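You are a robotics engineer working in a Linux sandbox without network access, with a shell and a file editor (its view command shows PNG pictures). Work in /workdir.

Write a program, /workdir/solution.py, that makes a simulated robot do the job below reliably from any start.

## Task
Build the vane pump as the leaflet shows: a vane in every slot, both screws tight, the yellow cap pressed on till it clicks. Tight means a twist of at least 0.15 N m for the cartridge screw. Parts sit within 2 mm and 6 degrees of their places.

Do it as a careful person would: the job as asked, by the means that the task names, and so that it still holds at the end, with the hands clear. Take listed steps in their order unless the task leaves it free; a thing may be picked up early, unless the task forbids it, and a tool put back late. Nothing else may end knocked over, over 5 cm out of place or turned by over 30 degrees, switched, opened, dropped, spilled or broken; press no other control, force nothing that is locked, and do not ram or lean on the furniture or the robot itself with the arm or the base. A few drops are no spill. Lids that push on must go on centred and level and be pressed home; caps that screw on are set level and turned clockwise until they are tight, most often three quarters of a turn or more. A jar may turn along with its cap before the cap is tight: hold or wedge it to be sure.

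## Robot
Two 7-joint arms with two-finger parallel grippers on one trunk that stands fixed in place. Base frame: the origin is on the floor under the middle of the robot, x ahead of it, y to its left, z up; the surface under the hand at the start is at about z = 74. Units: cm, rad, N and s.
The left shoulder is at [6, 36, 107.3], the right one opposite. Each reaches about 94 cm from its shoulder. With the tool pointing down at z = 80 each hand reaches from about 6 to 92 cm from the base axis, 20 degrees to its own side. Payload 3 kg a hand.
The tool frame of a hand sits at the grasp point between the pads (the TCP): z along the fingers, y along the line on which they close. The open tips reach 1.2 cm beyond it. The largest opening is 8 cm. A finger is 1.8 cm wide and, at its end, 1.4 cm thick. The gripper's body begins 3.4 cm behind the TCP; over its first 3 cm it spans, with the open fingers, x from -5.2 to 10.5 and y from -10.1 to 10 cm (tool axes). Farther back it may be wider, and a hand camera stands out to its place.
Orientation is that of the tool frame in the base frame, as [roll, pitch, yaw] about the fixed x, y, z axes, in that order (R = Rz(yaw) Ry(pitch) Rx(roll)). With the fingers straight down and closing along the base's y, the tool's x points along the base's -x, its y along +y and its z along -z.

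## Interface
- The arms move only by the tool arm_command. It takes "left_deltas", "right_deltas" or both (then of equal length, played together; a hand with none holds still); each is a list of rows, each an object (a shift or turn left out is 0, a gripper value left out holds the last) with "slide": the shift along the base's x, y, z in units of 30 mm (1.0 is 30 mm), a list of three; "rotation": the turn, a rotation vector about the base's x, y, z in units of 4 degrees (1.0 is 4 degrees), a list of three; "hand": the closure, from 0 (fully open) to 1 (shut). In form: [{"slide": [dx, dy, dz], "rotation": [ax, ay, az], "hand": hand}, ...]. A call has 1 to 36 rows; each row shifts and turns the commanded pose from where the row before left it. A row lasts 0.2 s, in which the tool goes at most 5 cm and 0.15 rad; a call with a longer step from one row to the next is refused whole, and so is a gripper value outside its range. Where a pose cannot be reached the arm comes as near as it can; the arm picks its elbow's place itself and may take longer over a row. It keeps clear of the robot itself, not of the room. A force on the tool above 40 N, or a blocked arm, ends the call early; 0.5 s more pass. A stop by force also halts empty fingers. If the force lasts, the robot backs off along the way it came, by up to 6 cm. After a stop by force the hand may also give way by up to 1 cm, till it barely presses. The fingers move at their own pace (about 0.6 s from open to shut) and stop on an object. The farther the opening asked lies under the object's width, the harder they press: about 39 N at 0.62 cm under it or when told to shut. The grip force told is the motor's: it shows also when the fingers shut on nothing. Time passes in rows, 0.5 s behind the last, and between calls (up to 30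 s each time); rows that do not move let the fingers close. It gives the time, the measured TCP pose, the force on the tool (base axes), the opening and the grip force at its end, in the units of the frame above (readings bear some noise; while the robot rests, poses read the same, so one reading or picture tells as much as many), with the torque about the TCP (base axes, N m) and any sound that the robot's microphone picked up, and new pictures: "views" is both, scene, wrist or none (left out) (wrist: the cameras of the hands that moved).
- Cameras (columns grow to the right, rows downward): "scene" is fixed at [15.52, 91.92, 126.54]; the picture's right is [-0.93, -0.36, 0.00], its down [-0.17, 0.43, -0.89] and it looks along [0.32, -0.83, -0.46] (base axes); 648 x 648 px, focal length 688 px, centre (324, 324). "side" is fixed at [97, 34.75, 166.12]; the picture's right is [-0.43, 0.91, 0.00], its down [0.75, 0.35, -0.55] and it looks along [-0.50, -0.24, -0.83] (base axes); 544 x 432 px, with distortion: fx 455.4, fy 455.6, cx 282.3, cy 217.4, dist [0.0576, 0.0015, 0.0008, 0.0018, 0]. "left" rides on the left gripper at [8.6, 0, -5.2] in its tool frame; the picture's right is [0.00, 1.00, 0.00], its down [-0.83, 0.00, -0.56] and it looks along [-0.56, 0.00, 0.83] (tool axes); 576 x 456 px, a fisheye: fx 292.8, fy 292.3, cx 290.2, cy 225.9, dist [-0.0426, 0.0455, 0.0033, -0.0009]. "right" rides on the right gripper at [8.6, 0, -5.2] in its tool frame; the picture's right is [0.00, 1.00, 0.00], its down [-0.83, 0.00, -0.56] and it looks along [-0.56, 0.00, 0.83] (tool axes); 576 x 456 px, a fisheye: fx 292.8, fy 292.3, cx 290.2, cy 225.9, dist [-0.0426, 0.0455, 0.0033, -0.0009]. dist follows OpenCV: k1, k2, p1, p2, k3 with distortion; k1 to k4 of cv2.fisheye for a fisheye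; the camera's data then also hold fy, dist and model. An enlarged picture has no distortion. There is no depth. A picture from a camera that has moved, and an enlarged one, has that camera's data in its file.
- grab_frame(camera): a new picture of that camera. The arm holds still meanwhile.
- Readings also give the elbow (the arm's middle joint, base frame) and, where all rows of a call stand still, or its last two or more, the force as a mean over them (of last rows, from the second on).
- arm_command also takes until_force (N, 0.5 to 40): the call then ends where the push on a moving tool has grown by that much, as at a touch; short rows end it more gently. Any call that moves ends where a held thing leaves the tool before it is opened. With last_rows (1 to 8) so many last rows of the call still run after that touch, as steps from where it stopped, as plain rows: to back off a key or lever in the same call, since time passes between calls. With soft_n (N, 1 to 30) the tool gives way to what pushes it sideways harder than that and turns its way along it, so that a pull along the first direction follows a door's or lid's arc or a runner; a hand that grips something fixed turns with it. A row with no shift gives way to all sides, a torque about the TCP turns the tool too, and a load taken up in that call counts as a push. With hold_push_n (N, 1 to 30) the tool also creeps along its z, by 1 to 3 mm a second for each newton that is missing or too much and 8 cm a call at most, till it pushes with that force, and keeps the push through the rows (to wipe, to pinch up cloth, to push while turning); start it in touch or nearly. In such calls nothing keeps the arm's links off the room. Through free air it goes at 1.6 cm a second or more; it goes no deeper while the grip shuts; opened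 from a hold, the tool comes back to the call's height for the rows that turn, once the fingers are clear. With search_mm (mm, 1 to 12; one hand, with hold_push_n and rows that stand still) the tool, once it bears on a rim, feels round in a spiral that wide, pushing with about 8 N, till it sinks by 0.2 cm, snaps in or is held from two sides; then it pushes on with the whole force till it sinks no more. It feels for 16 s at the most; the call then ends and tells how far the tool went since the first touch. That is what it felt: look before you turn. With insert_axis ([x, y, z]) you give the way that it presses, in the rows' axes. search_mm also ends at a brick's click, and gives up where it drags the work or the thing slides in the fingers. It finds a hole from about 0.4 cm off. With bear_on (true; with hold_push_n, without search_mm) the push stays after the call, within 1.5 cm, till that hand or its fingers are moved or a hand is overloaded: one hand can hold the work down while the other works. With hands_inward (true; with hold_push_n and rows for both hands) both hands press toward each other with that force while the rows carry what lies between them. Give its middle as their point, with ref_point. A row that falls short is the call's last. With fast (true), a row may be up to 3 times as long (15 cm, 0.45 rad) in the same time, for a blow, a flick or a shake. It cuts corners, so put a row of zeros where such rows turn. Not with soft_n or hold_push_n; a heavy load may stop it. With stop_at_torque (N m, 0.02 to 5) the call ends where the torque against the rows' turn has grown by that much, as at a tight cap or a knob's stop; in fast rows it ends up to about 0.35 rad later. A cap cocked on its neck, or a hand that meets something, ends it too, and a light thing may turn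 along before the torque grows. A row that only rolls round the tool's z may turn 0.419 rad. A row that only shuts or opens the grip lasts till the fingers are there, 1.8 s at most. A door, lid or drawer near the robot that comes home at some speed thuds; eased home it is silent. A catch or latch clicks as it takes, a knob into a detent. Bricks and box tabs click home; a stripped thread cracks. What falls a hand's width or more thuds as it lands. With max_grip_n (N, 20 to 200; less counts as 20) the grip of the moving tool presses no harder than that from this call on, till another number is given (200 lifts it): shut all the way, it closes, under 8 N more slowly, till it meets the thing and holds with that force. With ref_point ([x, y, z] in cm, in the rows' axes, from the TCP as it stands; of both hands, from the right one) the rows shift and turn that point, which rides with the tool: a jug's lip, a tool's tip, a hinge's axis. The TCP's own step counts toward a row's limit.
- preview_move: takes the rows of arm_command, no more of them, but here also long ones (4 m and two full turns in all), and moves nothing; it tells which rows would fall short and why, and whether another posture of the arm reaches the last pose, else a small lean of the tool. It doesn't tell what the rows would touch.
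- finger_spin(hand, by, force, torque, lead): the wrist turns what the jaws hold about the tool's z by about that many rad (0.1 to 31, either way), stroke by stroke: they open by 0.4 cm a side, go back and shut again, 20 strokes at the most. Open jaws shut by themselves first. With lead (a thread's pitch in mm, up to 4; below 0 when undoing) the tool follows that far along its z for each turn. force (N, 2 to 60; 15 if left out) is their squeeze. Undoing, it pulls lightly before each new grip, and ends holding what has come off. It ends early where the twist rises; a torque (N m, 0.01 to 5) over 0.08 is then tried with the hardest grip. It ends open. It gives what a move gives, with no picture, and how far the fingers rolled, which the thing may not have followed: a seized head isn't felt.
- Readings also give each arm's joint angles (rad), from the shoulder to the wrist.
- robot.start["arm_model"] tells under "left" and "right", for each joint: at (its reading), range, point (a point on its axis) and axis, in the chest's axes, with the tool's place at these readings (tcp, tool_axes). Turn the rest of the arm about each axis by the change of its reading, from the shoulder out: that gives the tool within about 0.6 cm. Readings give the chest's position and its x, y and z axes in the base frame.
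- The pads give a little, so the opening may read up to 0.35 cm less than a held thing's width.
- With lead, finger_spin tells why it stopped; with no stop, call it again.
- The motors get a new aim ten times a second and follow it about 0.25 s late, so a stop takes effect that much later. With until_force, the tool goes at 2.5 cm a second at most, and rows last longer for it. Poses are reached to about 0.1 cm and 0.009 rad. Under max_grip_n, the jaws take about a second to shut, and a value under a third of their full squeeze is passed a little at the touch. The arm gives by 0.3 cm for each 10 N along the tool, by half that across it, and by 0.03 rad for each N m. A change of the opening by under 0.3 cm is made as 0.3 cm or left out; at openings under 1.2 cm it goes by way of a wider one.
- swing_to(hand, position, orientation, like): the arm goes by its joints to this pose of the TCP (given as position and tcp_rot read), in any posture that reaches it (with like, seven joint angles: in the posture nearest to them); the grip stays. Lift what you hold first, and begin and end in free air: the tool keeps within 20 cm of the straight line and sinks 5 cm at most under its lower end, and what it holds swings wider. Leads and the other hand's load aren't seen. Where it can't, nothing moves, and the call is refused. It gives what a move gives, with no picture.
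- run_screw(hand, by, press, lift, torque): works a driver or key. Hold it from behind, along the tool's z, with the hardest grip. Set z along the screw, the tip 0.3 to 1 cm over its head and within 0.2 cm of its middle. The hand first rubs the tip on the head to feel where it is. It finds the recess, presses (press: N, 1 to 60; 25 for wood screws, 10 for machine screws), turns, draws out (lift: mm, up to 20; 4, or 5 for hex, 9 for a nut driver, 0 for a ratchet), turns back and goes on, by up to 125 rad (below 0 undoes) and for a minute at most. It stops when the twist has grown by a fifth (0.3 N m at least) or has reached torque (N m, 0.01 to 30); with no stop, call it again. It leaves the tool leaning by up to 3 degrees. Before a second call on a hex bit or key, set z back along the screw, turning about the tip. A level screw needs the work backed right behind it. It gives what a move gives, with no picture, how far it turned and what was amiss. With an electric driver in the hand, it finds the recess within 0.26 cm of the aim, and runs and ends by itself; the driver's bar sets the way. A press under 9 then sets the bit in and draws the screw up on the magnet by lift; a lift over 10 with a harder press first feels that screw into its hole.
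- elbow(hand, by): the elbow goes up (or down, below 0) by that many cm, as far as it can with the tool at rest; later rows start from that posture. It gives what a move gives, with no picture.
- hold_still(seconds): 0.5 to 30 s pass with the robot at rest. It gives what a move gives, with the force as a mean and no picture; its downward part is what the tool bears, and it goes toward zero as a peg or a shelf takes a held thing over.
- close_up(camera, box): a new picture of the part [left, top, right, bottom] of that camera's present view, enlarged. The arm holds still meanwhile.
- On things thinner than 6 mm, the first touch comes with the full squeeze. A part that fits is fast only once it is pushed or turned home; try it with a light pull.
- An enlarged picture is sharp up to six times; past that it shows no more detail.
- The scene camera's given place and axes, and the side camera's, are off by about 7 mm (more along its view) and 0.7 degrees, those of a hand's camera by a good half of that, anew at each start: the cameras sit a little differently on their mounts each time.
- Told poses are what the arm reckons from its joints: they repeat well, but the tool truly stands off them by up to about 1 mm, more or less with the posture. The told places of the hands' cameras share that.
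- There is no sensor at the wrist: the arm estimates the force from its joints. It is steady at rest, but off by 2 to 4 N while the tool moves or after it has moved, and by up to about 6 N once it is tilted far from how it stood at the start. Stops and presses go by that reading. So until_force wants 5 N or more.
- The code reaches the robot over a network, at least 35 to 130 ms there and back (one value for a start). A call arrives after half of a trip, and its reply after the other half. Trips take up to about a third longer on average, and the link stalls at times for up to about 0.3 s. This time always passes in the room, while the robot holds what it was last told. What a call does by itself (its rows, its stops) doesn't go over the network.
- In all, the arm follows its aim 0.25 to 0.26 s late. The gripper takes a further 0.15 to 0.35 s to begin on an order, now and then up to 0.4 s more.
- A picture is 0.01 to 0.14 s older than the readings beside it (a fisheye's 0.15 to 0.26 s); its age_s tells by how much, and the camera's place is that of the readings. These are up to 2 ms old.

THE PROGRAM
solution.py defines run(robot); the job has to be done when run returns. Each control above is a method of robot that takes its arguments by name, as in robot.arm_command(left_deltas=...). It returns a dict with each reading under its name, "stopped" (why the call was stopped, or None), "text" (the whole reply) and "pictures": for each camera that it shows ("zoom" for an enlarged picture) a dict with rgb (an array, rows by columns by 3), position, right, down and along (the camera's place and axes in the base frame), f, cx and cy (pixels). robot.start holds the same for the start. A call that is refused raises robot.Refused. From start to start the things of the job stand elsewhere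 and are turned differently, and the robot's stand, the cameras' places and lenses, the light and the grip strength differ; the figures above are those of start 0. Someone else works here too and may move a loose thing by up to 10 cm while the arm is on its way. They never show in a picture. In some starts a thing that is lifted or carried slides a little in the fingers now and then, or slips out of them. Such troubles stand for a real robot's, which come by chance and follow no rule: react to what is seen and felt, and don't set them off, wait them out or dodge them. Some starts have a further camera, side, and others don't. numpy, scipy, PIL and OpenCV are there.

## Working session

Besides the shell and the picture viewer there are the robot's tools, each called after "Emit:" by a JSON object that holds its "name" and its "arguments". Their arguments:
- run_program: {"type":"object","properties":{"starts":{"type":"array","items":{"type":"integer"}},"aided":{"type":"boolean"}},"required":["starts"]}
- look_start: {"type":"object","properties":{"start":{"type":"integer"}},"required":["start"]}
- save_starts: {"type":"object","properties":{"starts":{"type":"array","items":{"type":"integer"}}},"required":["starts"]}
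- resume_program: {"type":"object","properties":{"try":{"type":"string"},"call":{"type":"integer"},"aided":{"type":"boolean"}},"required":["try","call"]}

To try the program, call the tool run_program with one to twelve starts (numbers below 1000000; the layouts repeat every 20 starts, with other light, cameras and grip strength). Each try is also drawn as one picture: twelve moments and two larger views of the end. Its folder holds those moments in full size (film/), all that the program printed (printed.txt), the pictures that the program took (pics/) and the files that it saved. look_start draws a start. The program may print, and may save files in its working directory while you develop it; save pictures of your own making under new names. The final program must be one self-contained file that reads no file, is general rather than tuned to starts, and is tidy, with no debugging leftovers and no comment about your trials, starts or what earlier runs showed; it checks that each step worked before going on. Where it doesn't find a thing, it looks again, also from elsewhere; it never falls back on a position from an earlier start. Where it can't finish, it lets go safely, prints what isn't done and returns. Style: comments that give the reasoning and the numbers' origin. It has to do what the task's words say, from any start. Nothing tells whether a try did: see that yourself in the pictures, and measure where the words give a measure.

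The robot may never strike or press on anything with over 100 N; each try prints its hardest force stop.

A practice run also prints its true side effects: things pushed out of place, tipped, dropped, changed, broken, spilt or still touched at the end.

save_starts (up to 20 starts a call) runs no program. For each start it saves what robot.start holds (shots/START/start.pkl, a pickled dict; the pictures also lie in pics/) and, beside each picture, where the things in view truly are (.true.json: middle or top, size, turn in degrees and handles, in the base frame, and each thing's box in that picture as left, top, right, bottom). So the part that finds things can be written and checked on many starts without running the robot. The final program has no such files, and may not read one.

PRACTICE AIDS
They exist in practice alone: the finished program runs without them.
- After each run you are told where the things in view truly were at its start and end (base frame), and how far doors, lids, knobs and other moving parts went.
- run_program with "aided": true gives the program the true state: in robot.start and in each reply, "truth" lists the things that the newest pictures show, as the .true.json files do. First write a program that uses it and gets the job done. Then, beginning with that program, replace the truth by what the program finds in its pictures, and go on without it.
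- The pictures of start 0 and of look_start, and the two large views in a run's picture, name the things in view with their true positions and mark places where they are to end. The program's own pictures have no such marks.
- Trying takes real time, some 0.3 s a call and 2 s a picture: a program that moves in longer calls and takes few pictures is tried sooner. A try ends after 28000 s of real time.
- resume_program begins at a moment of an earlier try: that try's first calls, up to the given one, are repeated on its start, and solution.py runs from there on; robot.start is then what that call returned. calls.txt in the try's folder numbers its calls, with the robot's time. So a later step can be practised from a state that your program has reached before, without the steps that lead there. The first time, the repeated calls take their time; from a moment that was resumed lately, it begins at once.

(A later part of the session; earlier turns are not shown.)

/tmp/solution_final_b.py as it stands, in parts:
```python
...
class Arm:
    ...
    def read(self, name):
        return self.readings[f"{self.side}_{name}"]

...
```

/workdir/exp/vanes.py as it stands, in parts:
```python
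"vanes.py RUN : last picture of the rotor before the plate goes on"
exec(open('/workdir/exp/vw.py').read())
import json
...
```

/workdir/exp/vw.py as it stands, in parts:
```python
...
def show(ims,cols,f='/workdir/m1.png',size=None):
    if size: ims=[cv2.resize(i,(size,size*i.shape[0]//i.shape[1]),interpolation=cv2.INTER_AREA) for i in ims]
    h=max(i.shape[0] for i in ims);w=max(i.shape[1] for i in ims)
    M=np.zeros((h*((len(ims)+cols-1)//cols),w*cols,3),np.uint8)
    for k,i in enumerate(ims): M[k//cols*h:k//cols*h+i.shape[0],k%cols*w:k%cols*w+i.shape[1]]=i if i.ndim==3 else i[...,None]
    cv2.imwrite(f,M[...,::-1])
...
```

View /workdir/m1.png

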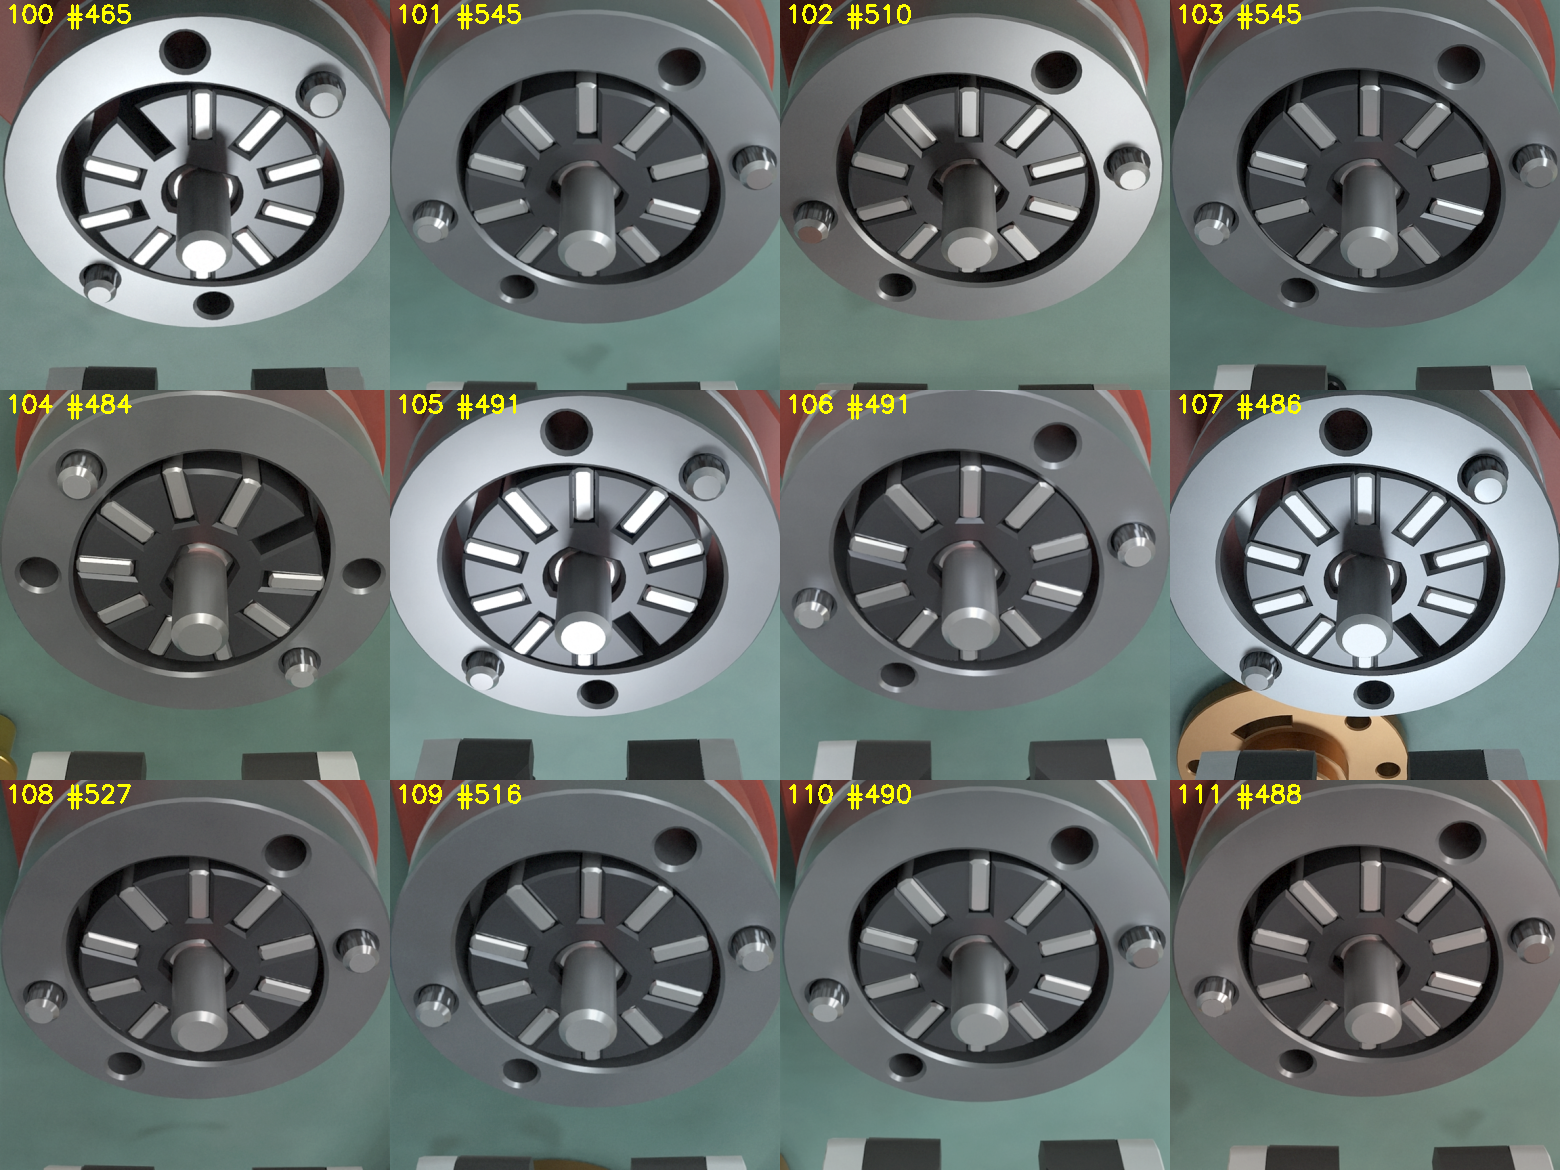

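```bash
cd /workdir && cat > exp/after.py <<'EOF'
exec(open('/workdir/exp/vw.py').read())
ims=[]
for a in sys.argv[3:]:
    s,n=a.split(':'); P=sorted(glob.glob(f'/workdir/runs/{sys.argv[1]}_start{s}/pics/*.png'),key=lambda f:int(os.path.basename(f).split('_')[0]))
    P=[f for f in P if int(os.path.basename(f).split('_')[0])>=int(n)][:int(sys.argv[2])]
    for f in P:
        im=(255*(cv2.resize(cv2.imread(f)[...,::-1],(260,260),interpolation=cv2.INTER_AREA)/255.)**.7).astype(np.uint8)
        cv2.putText(im,s+' '+os.path.basename(f)[:3],(5,22),0,.7,(255,255,0),2); ims.append(im)
show(ims,int(sys.argv[2]))
EOF
python3 exp/after.py 041 6 100:465 104:484 105:491 107:486
```

```text
(no output)
```

View /workdir/m1.png

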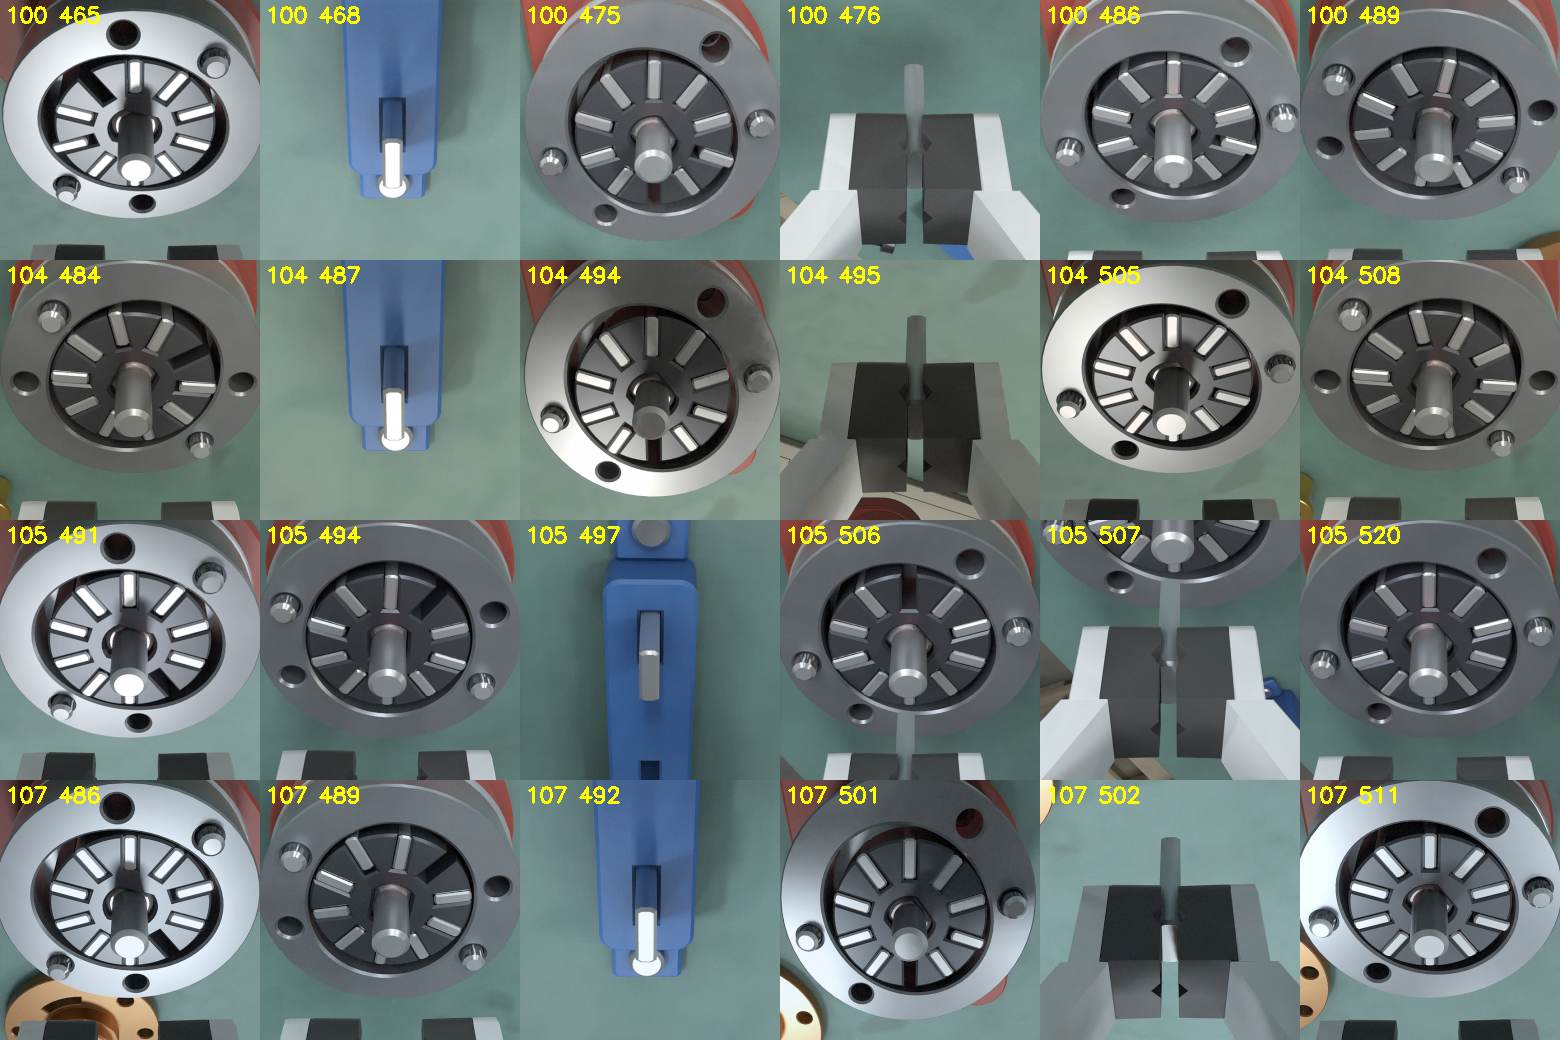

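Emit:
{"name": "run_program", "arguments": {"starts": [112,113,114,115,116,117,118,119,120,121,122,123], "aided": false}}

```text
start 112: the program ran to its end; ended at 1573 s after 794 calls; force stops 0; side effects: none; picture: runs/042_start112/film.png
truly, at the start (base frame, cm): vane pump body middle [59.6, 4.4, 77.9], turned -151.0 degrees; locating pin middle [57.0, -18.4, 76.5], turned -90.0 degrees; locating pin middle [57.0, -22.8, 76.5], turned -90.0 degrees; cam ring middle [67.0, -12.9, 75.1], turned -6.0 degrees; slotted rotor middle [78.1, 1.5, 75.1], turned 73.0 degrees; vane middle [58.0, 17.6, 75.6], turned -90.0 degrees; vane middle [58.0, 21.8, 75.6], turned -90.0 degrees; vane middle [58.0, 26.0, 75.6], turned -90.0 degrees; vane middle [58.0, 30.2, 75.6], turned -90.0 degrees; vane middle [58.0, 34.4, 75.6], turned -90.0 degrees; vane middle [67.0, 17.6, 75.6], turned -90.0 degrees; vane middle [67.0, 21.8, 75.6], turned -90.0 degrees; vane middle [67.0, 26.0, 75.6], turned -90.0 degrees; vane middle [67.0, 30.2, 75.6], turned -90.0 degrees; vane middle [67.0, 34.4, 75.6], turned -90.0 degrees; pressure plate middle [80.5, -18.5, 75.1], turned -44.0 degrees
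truly, at the end (base frame, cm): vane pump body middle [59.7, 4.5, 77.9], turned -151.0 degrees; locating pin middle [60.0, 1.0, 78.4], turned -55.0 degrees; locating pin middle [59.3, 8.1, 78.4], turned -53.0 degrees; cam ring middle [59.7, 4.5, 78.7], turned 30.0 degrees; slotted rotor middle [59.7, 4.5, 78.7], turned 30.0 degrees; vane middle [57.9, 3.5, 78.7], turned 30.0 degrees; vane middle [60.1, 2.5, 78.7], turned -78.0 degrees; vane middle [61.8, 4.3, 78.7], turned -7.0 degrees; vane middle [60.6, 6.5, 78.7], turned -114.0 degrees; vane middle [58.2, 5.9, 78.7], turned -42.0 degrees; vane middle [61.2, 3.2, 78.7], turned -43.0 degrees; vane middle [61.5, 5.6, 78.7], turned 30.0 degrees; vane middle [57.6, 4.7, 78.7], turned -6.0 degrees; pressure plate middle [59.6, 4.5, 80.9], turned 30.0 degrees; flanged bush middle [59.7, 4.6, 81.3], turned -113.0 degrees; cartridge screw middle [56.8, 6.7, 79.0], turned 74.0 degrees
the pump is built

start 113: the program ran to its end; ended at 1882 s after 989 calls; force stops 0; side effects: none; picture: runs/042_start113/film.png
truly, at the start (base frame, cm): vane pump body middle [49.8, 5.1, 77.9], turned 81.0 degrees; locating pin middle [32.0, -13.4, 76.5], turned -90.0 degrees; locating pin middle [32.0, -17.8, 76.5], turned -90.0 degrees; cam ring middle [40.6, -15.0, 75.1], turned -87.0 degrees; slotted rotor middle [54.6, 48.8, 75.1], turned 40.0 degrees; vane middle [33.0, 22.6, 75.6], turned -90.0 degrees; vane middle [33.0, 26.8, 75.6], turned -90.0 degrees; vane middle [33.0, 31.0, 75.6], turned -90.0 degrees; vane middle [33.0, 35.2, 75.6], turned -90.0 degrees; vane middle [33.0, 39.4, 75.6], turned -90.0 degrees; vane middle [42.0, 22.6, 75.6], turned -90.0 degrees; vane middle [42.0, 26.8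, 75.6], turned -90.0 degrees; vane middle [42.0, 31.0, 75.6], turned -90.0 degrees; vane middle [42.0, 35.2, 75.6], turned -90.0 degrees; vane middle [42.0, 39.4, 75.6], turned -90.0 degrees; pressure plate middle [53.4, -11.1, 75.1], turned 67.0 degrees
truly, at the end (base frame, cm): vane pump body middle [49.8, 5.0, 77.9], turned 82.0 degrees; locating pin middle [46.8, 6.9, 78.4], turned -109.0 degrees; locating pin middle [52.9, 3.1, 78.4], turned -109.0 degrees; cam ring middle [49.9, 5.0, 78.7], turned -98.0 degrees; slotted rotor middle [49.8, 5.0, 78.7], turned -99.0 degrees; vane middle [48.0, 5.9, 78.7], turned -27.0 degrees; vane middle [48.4, 3.5, 78.7], turned -134.0 degrees; vane middle [49.5, 2.9, 78.7], turned -99.0 degrees; vane middle [51.7, 4.0, 78.7], turned -27.0 degrees; vane middle [51.3, 6.4, 78.7], turned -135.0 degrees; vane middle [50.2, 7.0, 78.7], turned -99.0 degrees; vane middle [48.9, 6.8, 78.7], turned -62.0 degrees; vane middle [47.7, 4.6, 78.7], turned 11.0 degrees; vane middle [50.8, 3.1, 78.7], turned -63.0 degrees; vane middle [51.9, 5.3, 78.7], turned -171.0 degrees; pressure plate middle [49.8, 5.0, 80.9], turned 81.0 degrees
once more: stopped in row 6 (left hand): the held thing left the tool; the commanded pose is now the measured one
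once more: the jaws didn't close on the plate as they should
once more: stopped in row 7 (right hand): the held thing left the tool; the commanded pose is now the measured one
the pump is built

start 114: the program ran to its end; ended at 1724 s after 872 calls; force stops 0; side effects: none; picture: runs/042_start114/film.png
truly, at the start (base frame, cm): vane pump body middle [64.1, 20.1, 77.9], turned 10.0 degrees; locating pin middle [42.0, -8.4, 76.5], turned -90.0 degrees; locating pin middle [42.0, -12.8, 76.5], turned -90.0 degrees; cam ring middle [52.2, -2.1, 75.1], turned -88.0 degrees; slotted rotor middle [41.4, 13.9, 75.1], turned 36.0 degrees; vane middle [43.0, 27.6, 75.6], turned -90.0 degrees; vane middle [43.0, 31.8, 75.6], turned -90.0 degrees; vane middle [43.0, 36.0, 75.6], turned -90.0 degrees; vane middle [43.0, 40.2, 75.6], turned -90.0 degrees; vane middle [43.0, 44.4, 75.6], turned -90.0 degrees; vane middle [52.0, 27.6, 75.6], turned -90.0 degrees; vane middle [52.0, 31.8, 75.6], turned -90.0 degrees; vane middle [52.0, 36.0, 75.6], turned -90.0 degrees; vane middle [52.0, 40.2, 75.6], turned -90.0 degrees; vane middle [52.0, 44.4, 75.6], turned -90.0 degrees; pressure plate middle [67.8, -7.2, 75.1], turned -172.0 degrees
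truly, at the end (base frame, cm): vane pump body middle [64.1, 20.2, 77.9], turned 10.0 degrees; locating pin middle [63.3, 16.7, 78.4], turned -90.0 degrees; locating pin middle [64.9, 23.7, 78.4], turned -4.0 degrees; cam ring middle [64.1, 20.2, 78.7], turned -169.0 degrees; slotted rotor middle [64.1, 20.2, 78.7], turned 10.0 degrees; vane middle [62.3, 21.1, 78.7], turned 153.0 degrees; vane middle [62.1, 19.8, 78.7], turned 10.0 degrees; vane middle [63.8, 18.1, 78.7], turned -98.0 degrees; vane middle [66.0, 19.3, 78.7], turned 154.0 degrees; vane middle [64.4, 22.2, 78.7], turned 81.0 degrees; pressure plate middle [64.1, 20.2, 80.9], turned -169.0 degrees; flanged bush middle [64.1, 20.2, 81.3], turned -52.0 degrees; cartridge screw middle [66.1, 17.2, 79.0], turned 91.0 degrees; cartridge screw middle [62.1, 23.1, 79.0], turned 126.0 degrees; yellow dust cap middle [64.1, 20.2, 82.1], turned 18.0 degrees
once more: the key has swung in the fingers
once more: stopped in row 15 (left hand): the held thing left the tool; the commanded pose is now the measured one
the pump is built

start 115: the program ran to its end; ended at 1612 s after 807 calls; force stops 1, the hardest at 40 N; side effects: none; picture: runs/042_start115/film.png
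truly, at the start (base frame, cm): vane pump body middle [33.0, -13.3, 77.9], turned 33.0 degrees; locating pin middle [32.0, -33.4, 76.5], turned -90.0 degrees; locating pin middle [32.0, -37.8, 76.5], turned -90.0 degrees; cam ring middle [50.2, -24.3, 75.1], turned 88.0 degrees; slotted rotor middle [52.4, 20.2, 75.1], turned -98.0 degrees; vane middle [33.0, 2.6, 75.6], turned -90.0 degrees; vane middle [33.0, 6.8, 75.6], turned -90.0 degrees; vane middle [33.0, 11.0, 75.6], turned -90.0 degrees; vane middle [33.0, 15.2, 75.6], turned -90.0 degrees; vane middle [33.0, 19.4, 75.6], turned -90.0 degrees; vane middle [42.0, 2.6, 75.6], turned -90.0 degrees; vane middle [42.0, 6.8, 75.6], turned -90.0 degrees; vane middle [42.0, 11.0, 75.6], turned -90.0 degrees; vane middle [42.0, 15.2, 75.6], turned -90.0 degrees; vane middle [42.0, 19.4, 75.6], turned -90.0 degrees; pressure plate middle [60.8, -55.0, 75.1], turned 89.0 degrees
truly, at the end (base frame, cm): vane pump body middle [33.0, -13.4, 77.9], turned 33.0 degrees; locating pin middle [33.5, -16.9, 78.4], turned -70.0 degrees; locating pin middle [32.5, -9.8, 78.4], turned -69.0 degrees; cam ring middle [33.0, -13.4, 78.7], turned -147.0 degrees; slotted rotor middle [33.0, -13.4, 78.7], turned -147.0 degrees; vane middle [31.2, -14.5, 78.7], turned -147.0 degrees; vane middle [33.5, -15.4, 78.7], turned -75.0 degrees; vane middle [35.0, -13.5, 78.7], turned 177.0 degrees; vane middle [33.7, -11.4, 78.7], turned -111.0 degrees; vane middle [31.4, -12.1, 78.7], turned -39.0 degrees; pressure plate middle [33.0, -13.4, 80.9], turned -148.0 degrees; flanged bush middle [33.0, -13.4, 81.3], turned -107.0 degrees; cartridge screw middle [30.0, -11.4, 79.0], turned -77.0 degrees; cartridge screw middle [36.0,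 -15.3, 79.0], turned -121.0 degrees; yellow dust cap middle [33.0, -13.4, 82.1], turned 137.0 degrees; orange hex key middle [43.0, -49.0, 79.6], turned -79.0 degrees
once more: the jaws didn't close on the ring as they should
the pump is built

start 116: the program ran to its end; ended at 1647 s after 846 calls; force stops 0; side effects: none; picture: runs/042_start116/film.png
truly, at the start (base frame, cm): vane pump body middle [56.2, 0.7, 77.9], turned -21.0 degrees; locating pin middle [52.0, -23.4, 76.5], turned -90.0 degrees; locating pin middle [52.0, -27.8, 76.5], turned -90.0 degrees; cam ring middle [62.4, -20.7, 75.1], turned -138.0 degrees; slotted rotor middle [72.9, 15.8, 75.1], turned -22.0 degrees; vane middle [53.0, 12.6, 75.6], turned -90.0 degrees; vane middle [53.0, 16.8, 75.6], turned -90.0 degrees; vane middle [53.0, 21.0, 75.6], turned -90.0 degrees; vane middle [53.0, 25.2, 75.6], turned -90.0 degrees; vane middle [53.0, 29.4, 75.6], turned -90.0 degrees; vane middle [62.0, 12.6, 75.6], turned -90.0 degrees; vane middle [62.0, 16.8, 75.6], turned -90.0 degrees; vane middle [62.0, 21.0, 75.6], turned -90.0 degrees; vane middle [62.0, 25.2, 75.6], turned -90.0 degrees; vane middle [62.0, 29.4, 75.6], turned -90.0 degrees; pressure plate middle [76.4, -15.8, 75.1], turned 76.0 degrees
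truly, at the end (base frame, cm): vane pump body middle [56.3, 0.7, 77.9], turned -21.0 degrees; locating pin middle [53.8, -1.8, 78.4], turned -70.0 degrees; locating pin middle [58.9, 3.3, 78.4], turned -75.0 degrees; cam ring middle [56.3, 0.8, 78.7], turned -21.0 degrees; slotted rotor middle [56.4, 0.7, 78.7], turned -20.0 degrees; vane middle [54.4, 1.5, 78.7], turned -20.0 degrees; vane middle [55.0, -0.9, 78.7], turned 52.0 degrees; vane middle [57.5, -1.0, 78.7], turned -57.0 degrees; vane middle [58.3, 1.3, 78.7], turned 16.0 degrees; vane middle [56.4, 2.8, 78.7], turned -92.0 degrees; vane middle [54.4, 0.2, 78.7], turned 16.0 degrees; vane middle [56.3, -1.3, 78.7], turned -92.0 degrees; vane middle [58.3, 0.0, 78.7], turned -20.0 degrees; vane middle [57.6, 2.4, 78.7], turned 52.0 degrees; vane middle [55.2, 2.4, 78.7], turned -55.0 degrees; pressure plate middle [56.3, 0.8, 80.9], turned 159.0 degrees
once more: the jaws didn't close on the ring as they should
the pump is built

start 117: the program ran to its end; ended at 1599 s after 819 calls; force stops 0; side effects: none; picture: runs/042_start117/film.png
truly, at the start (base frame, cm): vane pump body middle [50.2, 8.6, 77.9], turned 172.0 degrees; locating pin middle [32.0, -18.4, 76.5], turned -90.0 degrees; locating pin middle [32.0, -22.8, 76.5], turned -90.0 degrees; cam ring middle [44.5, -22.0, 75.1], turned 174.0 degrees; slotted rotor middle [29.3, 4.6, 75.1], turned -41.0 degrees; vane middle [33.0, 17.6, 75.6], turned -90.0 degrees; vane middle [33.0, 21.8, 75.6], turned -90.0 degrees; vane middle [33.0, 26.0, 75.6], turned -90.0 degrees; vane middle [33.0, 30.2, 75.6], turned -90.0 degrees; vane middle [33.0, 34.4, 75.6], turned -90.0 degrees; vane middle [42.0, 17.6, 75.6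], turned -90.0 degrees; vane middle [42.0, 21.8, 75.6], turned -90.0 degrees; vane middle [42.0, 26.0, 75.6], turned -90.0 degrees; vane middle [42.0, 30.2, 75.6], turned -90.0 degrees; vane middle [42.0, 34.4, 75.6], turned -90.0 degrees; pressure plate middle [55.6, -7.6, 75.1], turned 174.0 degrees
truly, at the end (base frame, cm): vane pump body middle [50.2, 8.6, 77.9], turned 172.0 degrees; locating pin middle [48.3, 5.5, 78.4], turned -88.0 degrees; locating pin middle [52.1, 11.6, 78.4], turned -80.0 degrees; cam ring middle [50.2, 8.6, 78.7], turned 172.0 degrees; slotted rotor middle [50.2, 8.6, 78.7], turned -7.0 degrees; vane middle [50.6, 6.5, 78.7], turned -80.0 degrees; vane middle [51.7, 7.1, 78.7], turned -44.0 degrees; vane middle [52.0, 9.5, 78.7], turned -152.0 degrees; vane middle [49.8, 10.6, 78.7], turned -79.0 degrees; vane middle [48.7, 9.9, 78.7], turned -42.0 degrees; vane middle [48.2, 8.8, 78.7], turned -7.0 degrees; vane middle [48.4, 7.6, 78.7], turned 28.0 degrees; vane middle [49.3, 6.7, 78.7], turned -116.0 degrees; vane middle [52.2, 8.3, 78.7], turned -8.0 degrees; vane middle [51.1, 10.5, 78.7], turned -116.0 degrees; pressure plate middle [50.2, 8.5, 80.9], turned 171.0 degrees
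once more: stopped in row 7 (right hand): the held thing left the tool; the commanded pose is now the measured one
once more: the jaws didn't close on the key as they should
the pump is built

start 118: the program ran to its end; ended at 1777 s after 881 calls; force stops 0; side effects: none; picture: runs/042_start118/film.png
truly, at the start (base frame, cm): vane pump body middle [60.2, -2.9, 77.9], turned 15.0 degrees; locating pin middle [47.0, -28.4, 76.5], turned -90.0 degrees; locating pin middle [47.0, -32.8, 76.5], turned -90.0 degrees; cam ring middle [65.1, -18.3, 75.1], turned 63.0 degrees; slotted rotor middle [46.9, 34.8, 75.1], turned 164.0 degrees; vane middle [48.0, 7.6, 75.6], turned -90.0 degrees; vane middle [48.0, 11.8, 75.6], turned -90.0 degrees; vane middle [48.0, 16.0, 75.6], turned -90.0 degrees; vane middle [48.0, 20.2, 75.6], turned -90.0 degrees; vane middle [48.0, 24.4, 75.6], turned -90.0 degrees; vane middle [57.0, 7.6, 75.6], turned -90.0 degrees; vane middle [57.0, 11.8, 75.6], turned -90.0 degrees; vane middle [57.0, 16.0, 75.6], turned -90.0 degrees; vane middle [57.0, 20.2, 75.6], turned -90.0 degrees; vane middle [57.0, 24.4, 75.6], turned -90.0 degrees; pressure plate middle [57.6, -31.4, 75.1], turned -88.0 degrees
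truly, at the end (base frame, cm): vane pump body middle [60.2, -3.0, 77.9], turned 15.0 degrees; locating pin middle [59.6, -6.5, 78.4], turned -70.0 degrees; locating pin middle [60.8, 0.5, 78.4], turned -49.0 degrees; cam ring middle [60.2, -3.0, 78.7], turned -165.0 degrees; slotted rotor middle [60.2, -3.0, 78.7], turned -165.0 degrees; vane middle [60.0, -5.1, 78.7], turned -93.0 degrees; vane middle [61.3, -4.7, 78.7], turned -58.0 degrees; vane middle [62.2, -2.5, 78.7], turned -166.0 degrees; vane middle [60.3, -0.9, 78.7], turned -93.0 degrees; vane middle [58.3, -2.3, 78.7], turned -24.0 degrees; vane middle [58.2, -3.5, 78.7], turned -165.0 degrees; vane middle [58.8, -4.6, 78.7], turned 51.0 degrees; vane middle [62.1, -3.7, 78.7], turned -22.0 degrees; vane middle [61.5, -1.4, 78.7], turned 51.0 degrees; vane middle [59.0, -1.3, 78.7], turned -57.0 degrees; pressure plate middle [60.2, -3.0, 80.9], turned 15.0 degrees
once more: the fingers met something at the ring
the pump is built

start 119: the program ran to its end; ended at 1668 s after 848 calls; force stops 0; side effects: none; picture: runs/042_start119/film.png
truly, at the start (base frame, cm): vane pump body middle [67.2, 4.7, 77.9], turned -56.0 degrees; locating pin middle [47.0, -18.4, 76.5], turned -90.0 degrees; locating pin middle [47.0, -22.8, 76.5], turned -90.0 degrees; cam ring middle [46.9, 1.6, 75.1], turned -27.0 degrees; slotted rotor middle [70.0, 28.9, 75.1], turned -12.0 degrees; vane middle [48.0, 17.6, 75.6], turned -90.0 degrees; vane middle [48.0, 21.8, 75.6], turned -90.0 degrees; vane middle [48.0, 26.0, 75.6], turned -90.0 degrees; vane middle [48.0, 30.2, 75.6], turned -90.0 degrees; vane middle [48.0, 34.4, 75.6], turned -90.0 degrees; vane middle [57.0, 17.6, 75.6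], turned -90.0 degrees; vane middle [57.0, 21.8, 75.6], turned -90.0 degrees; vane middle [57.0, 26.0, 75.6], turned -90.0 degrees; vane middle [57.0, 30.2, 75.6], turned -90.0 degrees; vane middle [57.0, 34.4, 75.6], turned -90.0 degrees; pressure plate middle [69.4, -26.4, 75.1], turned -24.0 degrees
truly, at the end (base frame, cm): vane pump body middle [67.2, 4.7, 77.9], turned -56.0 degrees; locating pin middle [63.7, 4.1, 78.4], turned -68.0 degrees; locating pin middle [70.8, 5.4, 78.4], turned -81.0 degrees; cam ring middle [67.3, 4.8, 78.7], turned 124.0 degrees; slotted rotor middle [67.2, 4.7, 78.7], turned -56.0 degrees; vane middle [68.5, 6.3, 78.7], turned 52.0 degrees; vane middle [67.3, 6.8, 78.7], turned -90.0 degrees; vane middle [66.1, 6.4, 78.7], turned -56.0 degrees; vane middle [68.4, 3.0, 78.7], turned -56.0 degrees; vane middle [69.2, 5.3, 78.7], turned 16.0 degrees; pressure plate middle [67.3, 4.8, 80.9], turned -56.0 degrees; flanged bush middle [67.2, 4.8, 81.3], turned -94.0 degrees; cartridge screw middle [65.3, 1.7, 79.0], turned 159.0 degrees; cartridge screw middle [69.1, 7.8, 79.0], turned 176.0 degrees; yellow dust cap middle [67.3, 4.8, 82.1], turned 18.0 degrees
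once more: the jaws didn't close on the plate as they should
once more: the key has swung in the fingers
the pump is built

start 120: the program ran to its end; ended at 1621 s after 827 calls; force stops 0; side effects: none; picture: runs/042_start120/film.png
truly, at the start (base frame, cm): vane pump body middle [47.1, 15.4, 77.9], turned 95.0 degrees; locating pin middle [37.0, -8.4, 76.5], turned -90.0 degrees; locating pin middle [37.0, -12.8, 76.5], turned -90.0 degrees; cam ring middle [64.2, -28.0, 75.1], turned -172.0 degrees; slotted rotor middle [35.2, 7.3, 75.1], turned -154.0 degrees; vane middle [38.0, 27.6, 75.6], turned -90.0 degrees; vane middle [38.0, 31.8, 75.6], turned -90.0 degrees; vane middle [38.0, 36.0, 75.6], turned -90.0 degrees; vane middle [38.0, 40.2, 75.6], turned -90.0 degrees; vane middle [38.0, 44.4, 75.6], turned -90.0 degrees; vane middle [47.0, 27.6, 75.6], turned -90.0 degrees; vane middle [47.0, 31.8, 75.6], turned -90.0 degrees; vane middle [47.0, 36.0, 75.6], turned -90.0 degrees; vane middle [47.0, 40.2, 75.6], turned -90.0 degrees; vane middle [47.0, 44.4, 75.6], turned -90.0 degrees; pressure plate middle [59.9, 2.6, 75.1], turned -74.0 degrees
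truly, at the end (base frame, cm): vane pump body middle [47.2, 15.5, 77.9], turned 95.0 degrees; locating pin middle [50.6, 14.3, 78.4], turned -58.0 degrees; locating pin middle [43.8, 16.6, 78.4], turned -59.0 degrees; cam ring middle [47.2, 15.4, 78.7], turned 96.0 degrees; slotted rotor middle [47.2, 15.5, 78.7], turned -85.0 degrees; vane middle [48.6, 13.9, 78.7], turned -49.0 degrees; vane middle [49.1, 16.3, 78.7], turned 23.0 degrees; vane middle [47.0, 17.5, 78.7], turned 95.0 degrees; vane middle [45.0, 15.9, 78.7], turned 166.0 degrees; vane middle [46.2, 13.7, 78.7], turned -121.0 degrees; vane middle [47.4, 13.4, 78.7], turned -85.0 degrees; vane middle [49.2, 15.0, 78.7], turned -13.0 degrees; vane middle [48.3, 17.2, 78.7], turned 58.0 degrees; vane middle [45.9, 17.0, 78.7], turned 131.0 degrees; vane middle [45.3, 14.6, 78.7], turned -158.0 degrees; pressure plate middle [47.2, 15.4, 80.9], turned -84.0 degrees
the pump is built

start 121: the program ran to its end; ended at 1596 s after 771 calls; force stops 0; side effects: none; picture: runs/042_start121/film.png
truly, at the start (base frame, cm): vane pump body middle [60.5, 20.1, 77.9], turned -178.0 degrees; locating pin middle [42.0, -3.4, 76.5], turned -90.0 degrees; locating pin middle [42.0, -7.8, 76.5], turned -90.0 degrees; cam ring middle [59.8, -4.4, 75.1], turned -120.0 degrees; slotted rotor middle [44.1, 13.7, 75.1], turned 96.0 degrees; vane middle [43.0, 32.6, 75.6], turned -90.0 degrees; vane middle [43.0, 36.8, 75.6], turned -90.0 degrees; vane middle [43.0, 41.0, 75.6], turned -90.0 degrees; vane middle [43.0, 45.2, 75.6], turned -90.0 degrees; vane middle [43.0, 49.4, 75.6], turned -90.0 degrees; vane middle [52.0, 32.6, 75.6], turned -90.0 degrees; vane middle [52.0, 36.8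, 75.6], turned -90.0 degrees; vane middle [52.0, 41.0, 75.6], turned -90.0 degrees; vane middle [52.0, 45.2, 75.6], turned -90.0 degrees; vane middle [52.0, 49.4, 75.6], turned -90.0 degrees; pressure plate middle [75.9, -14.2, 75.1], turned 36.0 degrees
truly, at the end (base frame, cm): vane pump body middle [60.5, 20.0, 77.9], turned -178.0 degrees; locating pin middle [59.2, 16.7, 78.4], turned -9.0 degrees; locating pin middle [61.9, 23.4, 78.4], turned -9.0 degrees; cam ring middle [60.5, 20.1, 78.7], turned -178.0 degrees; slotted rotor middle [60.5, 20.0, 78.7], turned -178.0 degrees; vane middle [61.1, 22.0, 78.7], turned -106.0 degrees; vane middle [58.8, 21.1, 78.7], turned 145.0 degrees; vane middle [58.4, 19.9, 78.7], turned 2.0 degrees; vane middle [58.9, 18.7, 78.7], turned -142.0 degrees; vane middle [61.3, 18.0, 78.7], turned 110.0 degrees; vane middle [62.6, 20.1, 78.7], turned -178.0 degrees; vane middle [59.8, 22.0, 78.7], turned 109.0 degrees; pressure plate middle [60.5, 20.0, 80.9], turned 2.0 degrees; flanged bush middle [60.5, 20.0, 81.3], turned 62.0 degrees; cartridge screw middle [62.1, 16.8, 79.0], turned -155.0 degrees; cartridge screw middle [58.9, 23.2, 79.0], turned 91.0 degrees
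the pump is built

start 122: the program ran to its end; ended at 1642 s after 856 calls; force stops 0; side effects: none; picture: runs/042_start122/film.png
truly, at the start (base frame, cm): vane pump body middle [56.2, 1.7, 77.9], turned 35.0 degrees; locating pin middle [37.0, -18.4, 76.5], turned -90.0 degrees; locating pin middle [37.0, -22.8, 76.5], turned -90.0 degrees; cam ring middle [33.1, -0.5, 75.1], turned -3.0 degrees; slotted rotor middle [51.9, 40.0, 75.1], turned 18.0 degrees; vane middle [38.0, 17.6, 75.6], turned -90.0 degrees; vane middle [38.0, 21.8, 75.6], turned -90.0 degrees; vane middle [38.0, 26.0, 75.6], turned -90.0 degrees; vane middle [38.0, 30.2, 75.6], turned -90.0 degrees; vane middle [38.0, 34.4, 75.6], turned -90.0 degrees; vane middle [47.0, 17.6, 75.6], turned -90.0 degrees; vane middle [47.0, 21.8, 75.6], turned -90.0 degrees; vane middle [47.0, 26.0, 75.6], turned -90.0 degrees; vane middle [47.0, 30.2, 75.6], turned -90.0 degrees; vane middle [47.0, 34.4, 75.6], turned -90.0 degrees; pressure plate middle [47.2, -18.0, 75.1], turned 122.0 degrees
truly, at the end (base frame, cm): vane pump body middle [56.2, 1.8, 77.9], turned 35.0 degrees; locating pin middle [56.9, -1.7, 78.4], turned -66.0 degrees; locating pin middle [55.5, 5.3, 78.4], turned -44.0 degrees; cam ring middle [56.2, 1.8, 78.7], turned 35.0 degrees; slotted rotor middle [56.2, 1.8, 78.7], turned 38.0 degrees; vane middle [54.6, 0.5, 78.7], turned -142.0 degrees; vane middle [55.6, -0.2, 78.7], turned -107.0 degrees; vane middle [57.9, 0.6, 78.7], turned -34.0 degrees; vane middle [57.8, 3.0, 78.7], turned 38.0 degrees; vane middle [54.5, 2.9, 78.7], turned -35.0 degrees; pressure plate middle [56.2, 1.8, 80.9], turned -145.0 degrees; flanged bush middle [56.2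, 1.8, 81.3], turned -1.0 degrees; cartridge screw middle [53.1, 3.6, 79.0], turned 153.0 degrees; cartridge screw middle [59.3, -0.1, 79.0], turned 117.0 degrees; yellow dust cap middle [56.2, 1.8, 82.1], turned 139.0 degrees; orange hex key middle [48.0, -34.0, 79.6], turned -102.0 degrees
once more: the key has swung in the fingers
the pump is built

start 123: the program ran to its end; ended at 3109 s after 2309 calls; force stops 1, the hardest at 40 N; side effects: none; picture: runs/042_start123/film.png
truly, at the start (base frame, cm): vane pump body middle [38.1, 1.6, 77.9], turned -20.0 degrees; locating pin middle [32.0, -18.4, 76.5], turned -90.0 degrees; locating pin middle [32.0, -22.8, 76.5], turned -90.0 degrees; cam ring middle [58.5, -33.7, 75.1], turned -153.0 degrees; slotted rotor middle [54.0, 15.0, 75.1], turned -4.0 degrees; vane middle [33.0, 17.6, 75.6], turned -90.0 degrees; vane middle [33.0, 21.8, 75.6], turned -90.0 degrees; vane middle [33.0, 26.0, 75.6], turned -90.0 degrees; vane middle [33.0, 30.2, 75.6], turned -90.0 degrees; vane middle [33.0, 34.4, 75.6], turned -90.0 degrees; vane middle [42.0, 17.6, 75.6], turned -90.0 degrees; vane middle [42.0, 21.8, 75.6], turned -90.0 degrees; vane middle [42.0, 26.0, 75.6], turned -90.0 degrees; vane middle [42.0, 30.2, 75.6], turned -90.0 degrees; vane middle [42.0, 34.4, 75.6], turned -90.0 degrees; pressure plate middle [56.1, -15.6, 75.1], turned -110.0 degrees
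truly, at the end (base frame, cm): vane pump body middle [38.2, 1.6, 77.9], turned -20.0 degrees; locating pin middle [35.7, -1.0, 78.5], turned -76.0 degrees; locating pin middle [40.6, 4.1, 78.5], turned -76.0 degrees; cam ring middle [38.1, 1.5, 78.7], turned -20.0 degrees; slotted rotor middle [38.2, 1.6, 78.7], turned -21.0 degrees; vane middle [36.2, 1.0, 78.7], turned 16.0 degrees; vane middle [38.1, -0.5, 78.7], turned -93.0 degrees; vane middle [40.1, 0.8, 78.7], turned -21.0 degrees; vane middle [39.5, 3.2, 78.7], turned -129.0 degrees; vane middle [37.1, 3.3, 78.7], turned -58.0 degrees; vane middle [36.2, 2.3, 78.7], turned -20.0 degrees; vane middle [36.9, -0.1, 78.7], turned -128.0 degrees; vane middle [39.3, -0.2, 78.7], turned -57.0 degrees; vane middle [40.2, 2.1, 78.7], turned -165.0 degrees; vane middle [38.3, 3.7, 78.7], turned -93.0 degrees; pressure plate middle [38.1, 1.6, 80.9], turned -20.0 degrees
once more: stopped in row 6 (left hand): the held thing left the tool; the commanded pose is now the measured one
once more: stopped in row 21 (left hand): the held thing left the tool; the commanded pose is now the measured one
once more: the plate has shifted in the fingers
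once more: the bush doesn't show in its seat
once more: the bush is nowhere to be seen
once more: the bush is nowhere to be seen
once more: the bush is nowhere to be seen
once more: the bush is nowhere to be seen
once more: the bush is nowhere to be seen
once more: the bush is nowhere to be seen
once more: the bush is nowhere to be seen
once more: the bush is nowhere to be seen
once more: the bush is nowhere to be seen
once more: the bush is nowhere to be seen
once more: the bush is nowhere to be seen
once more: the bush is nowhere to be seen
once more: the bush is nowhere to be seen
once more: the bush is nowhere to be seen
not done: bush, screw, screw, tightening, cap
```

```bash
cd /workdir; ls runs/042_start123/pics/*.png | xargs -n1 basename | sort -n | awk -F_ '$1>480 && $1<820 {printf "%s ", $0}'; echo; cat > exp/seq.py <<'EOF'
"seq.py RUN FIRST COUNT COLS SIZE"
exec(open('/workdir/exp/vw.py').read())
ims=[]; S=int(sys.argv[5])
P=sorted(glob.glob(f'/workdir/runs/{sys.argv[1]}/pics/*.png'),key=lambda f:int(os.path.basename(f).split('_')[0]))
for f in [f for f in P if int(os.path.basename(f).split('_')[0])>=int(sys.argv[2])][:int(sys.argv[3])]:
    im=(255*(cv2.resize(cv2.imread(f)[...,::-1],(S,S),interpolation=cv2.INTER_AREA)/255.)**.7).astype(np.uint8)
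    cv2.putText(im,os.path.basename(f).split('_')[0],(5,22),0,.7,(255,255,0),2); ims.append(im)
show(ims,int(sys.argv[4]))
EOF
python3 exp/seq.py 042_start123 540 40 8 195
```

```text
492_zoom.png 495_zoom.png 498_zoom.png 506_zoom.png 507_zoom.png 520_zoom.png 523_zoom.png 526_zoom.png 534_zoom.png 535_zoom.png 547_zoom.png 550_zoom.png 557_zoom.png 558_zoom.png 569_zoom.png 572_zoom.png 580_zoom.png 581_zoom.png 593_zoom.png 599_zoom.png 602_zoom.png 605_zoom.png 612_zoom.png 616_zoom.png 617_zoom.png 628_zoom.png 629_zoom.png 640_zoom.png 643_zoom.png 646_zoom.png 652_zoom.png 657_zoom.png 658_zoom.png 667_zoom.png 672_zoom.png 675_zoom.png 681_zoom.png 688_zoom.png 689_zoom.png 702_zoom.png 705_zoom.png 708_zoom.png 711_zoom.png 714_zoom.png 717_zoom.png 721_zoom.png 724_zoom.png 727_zoom.png 730_zoom.png 733_zoom.png 738_zoom.png 744_left.png 747_left.png 751_left.png 754_left.png 760_right.png 763_right.png 766_right.png 769_right.png 775_left.png 778_left.png 781_left.png 784_left.png 787_left.png 790_left.png 793_left.png 796_left.png 800_left.png 806_right.png 809_right.png 812_right.png 815_right.png 818_right.png 
```

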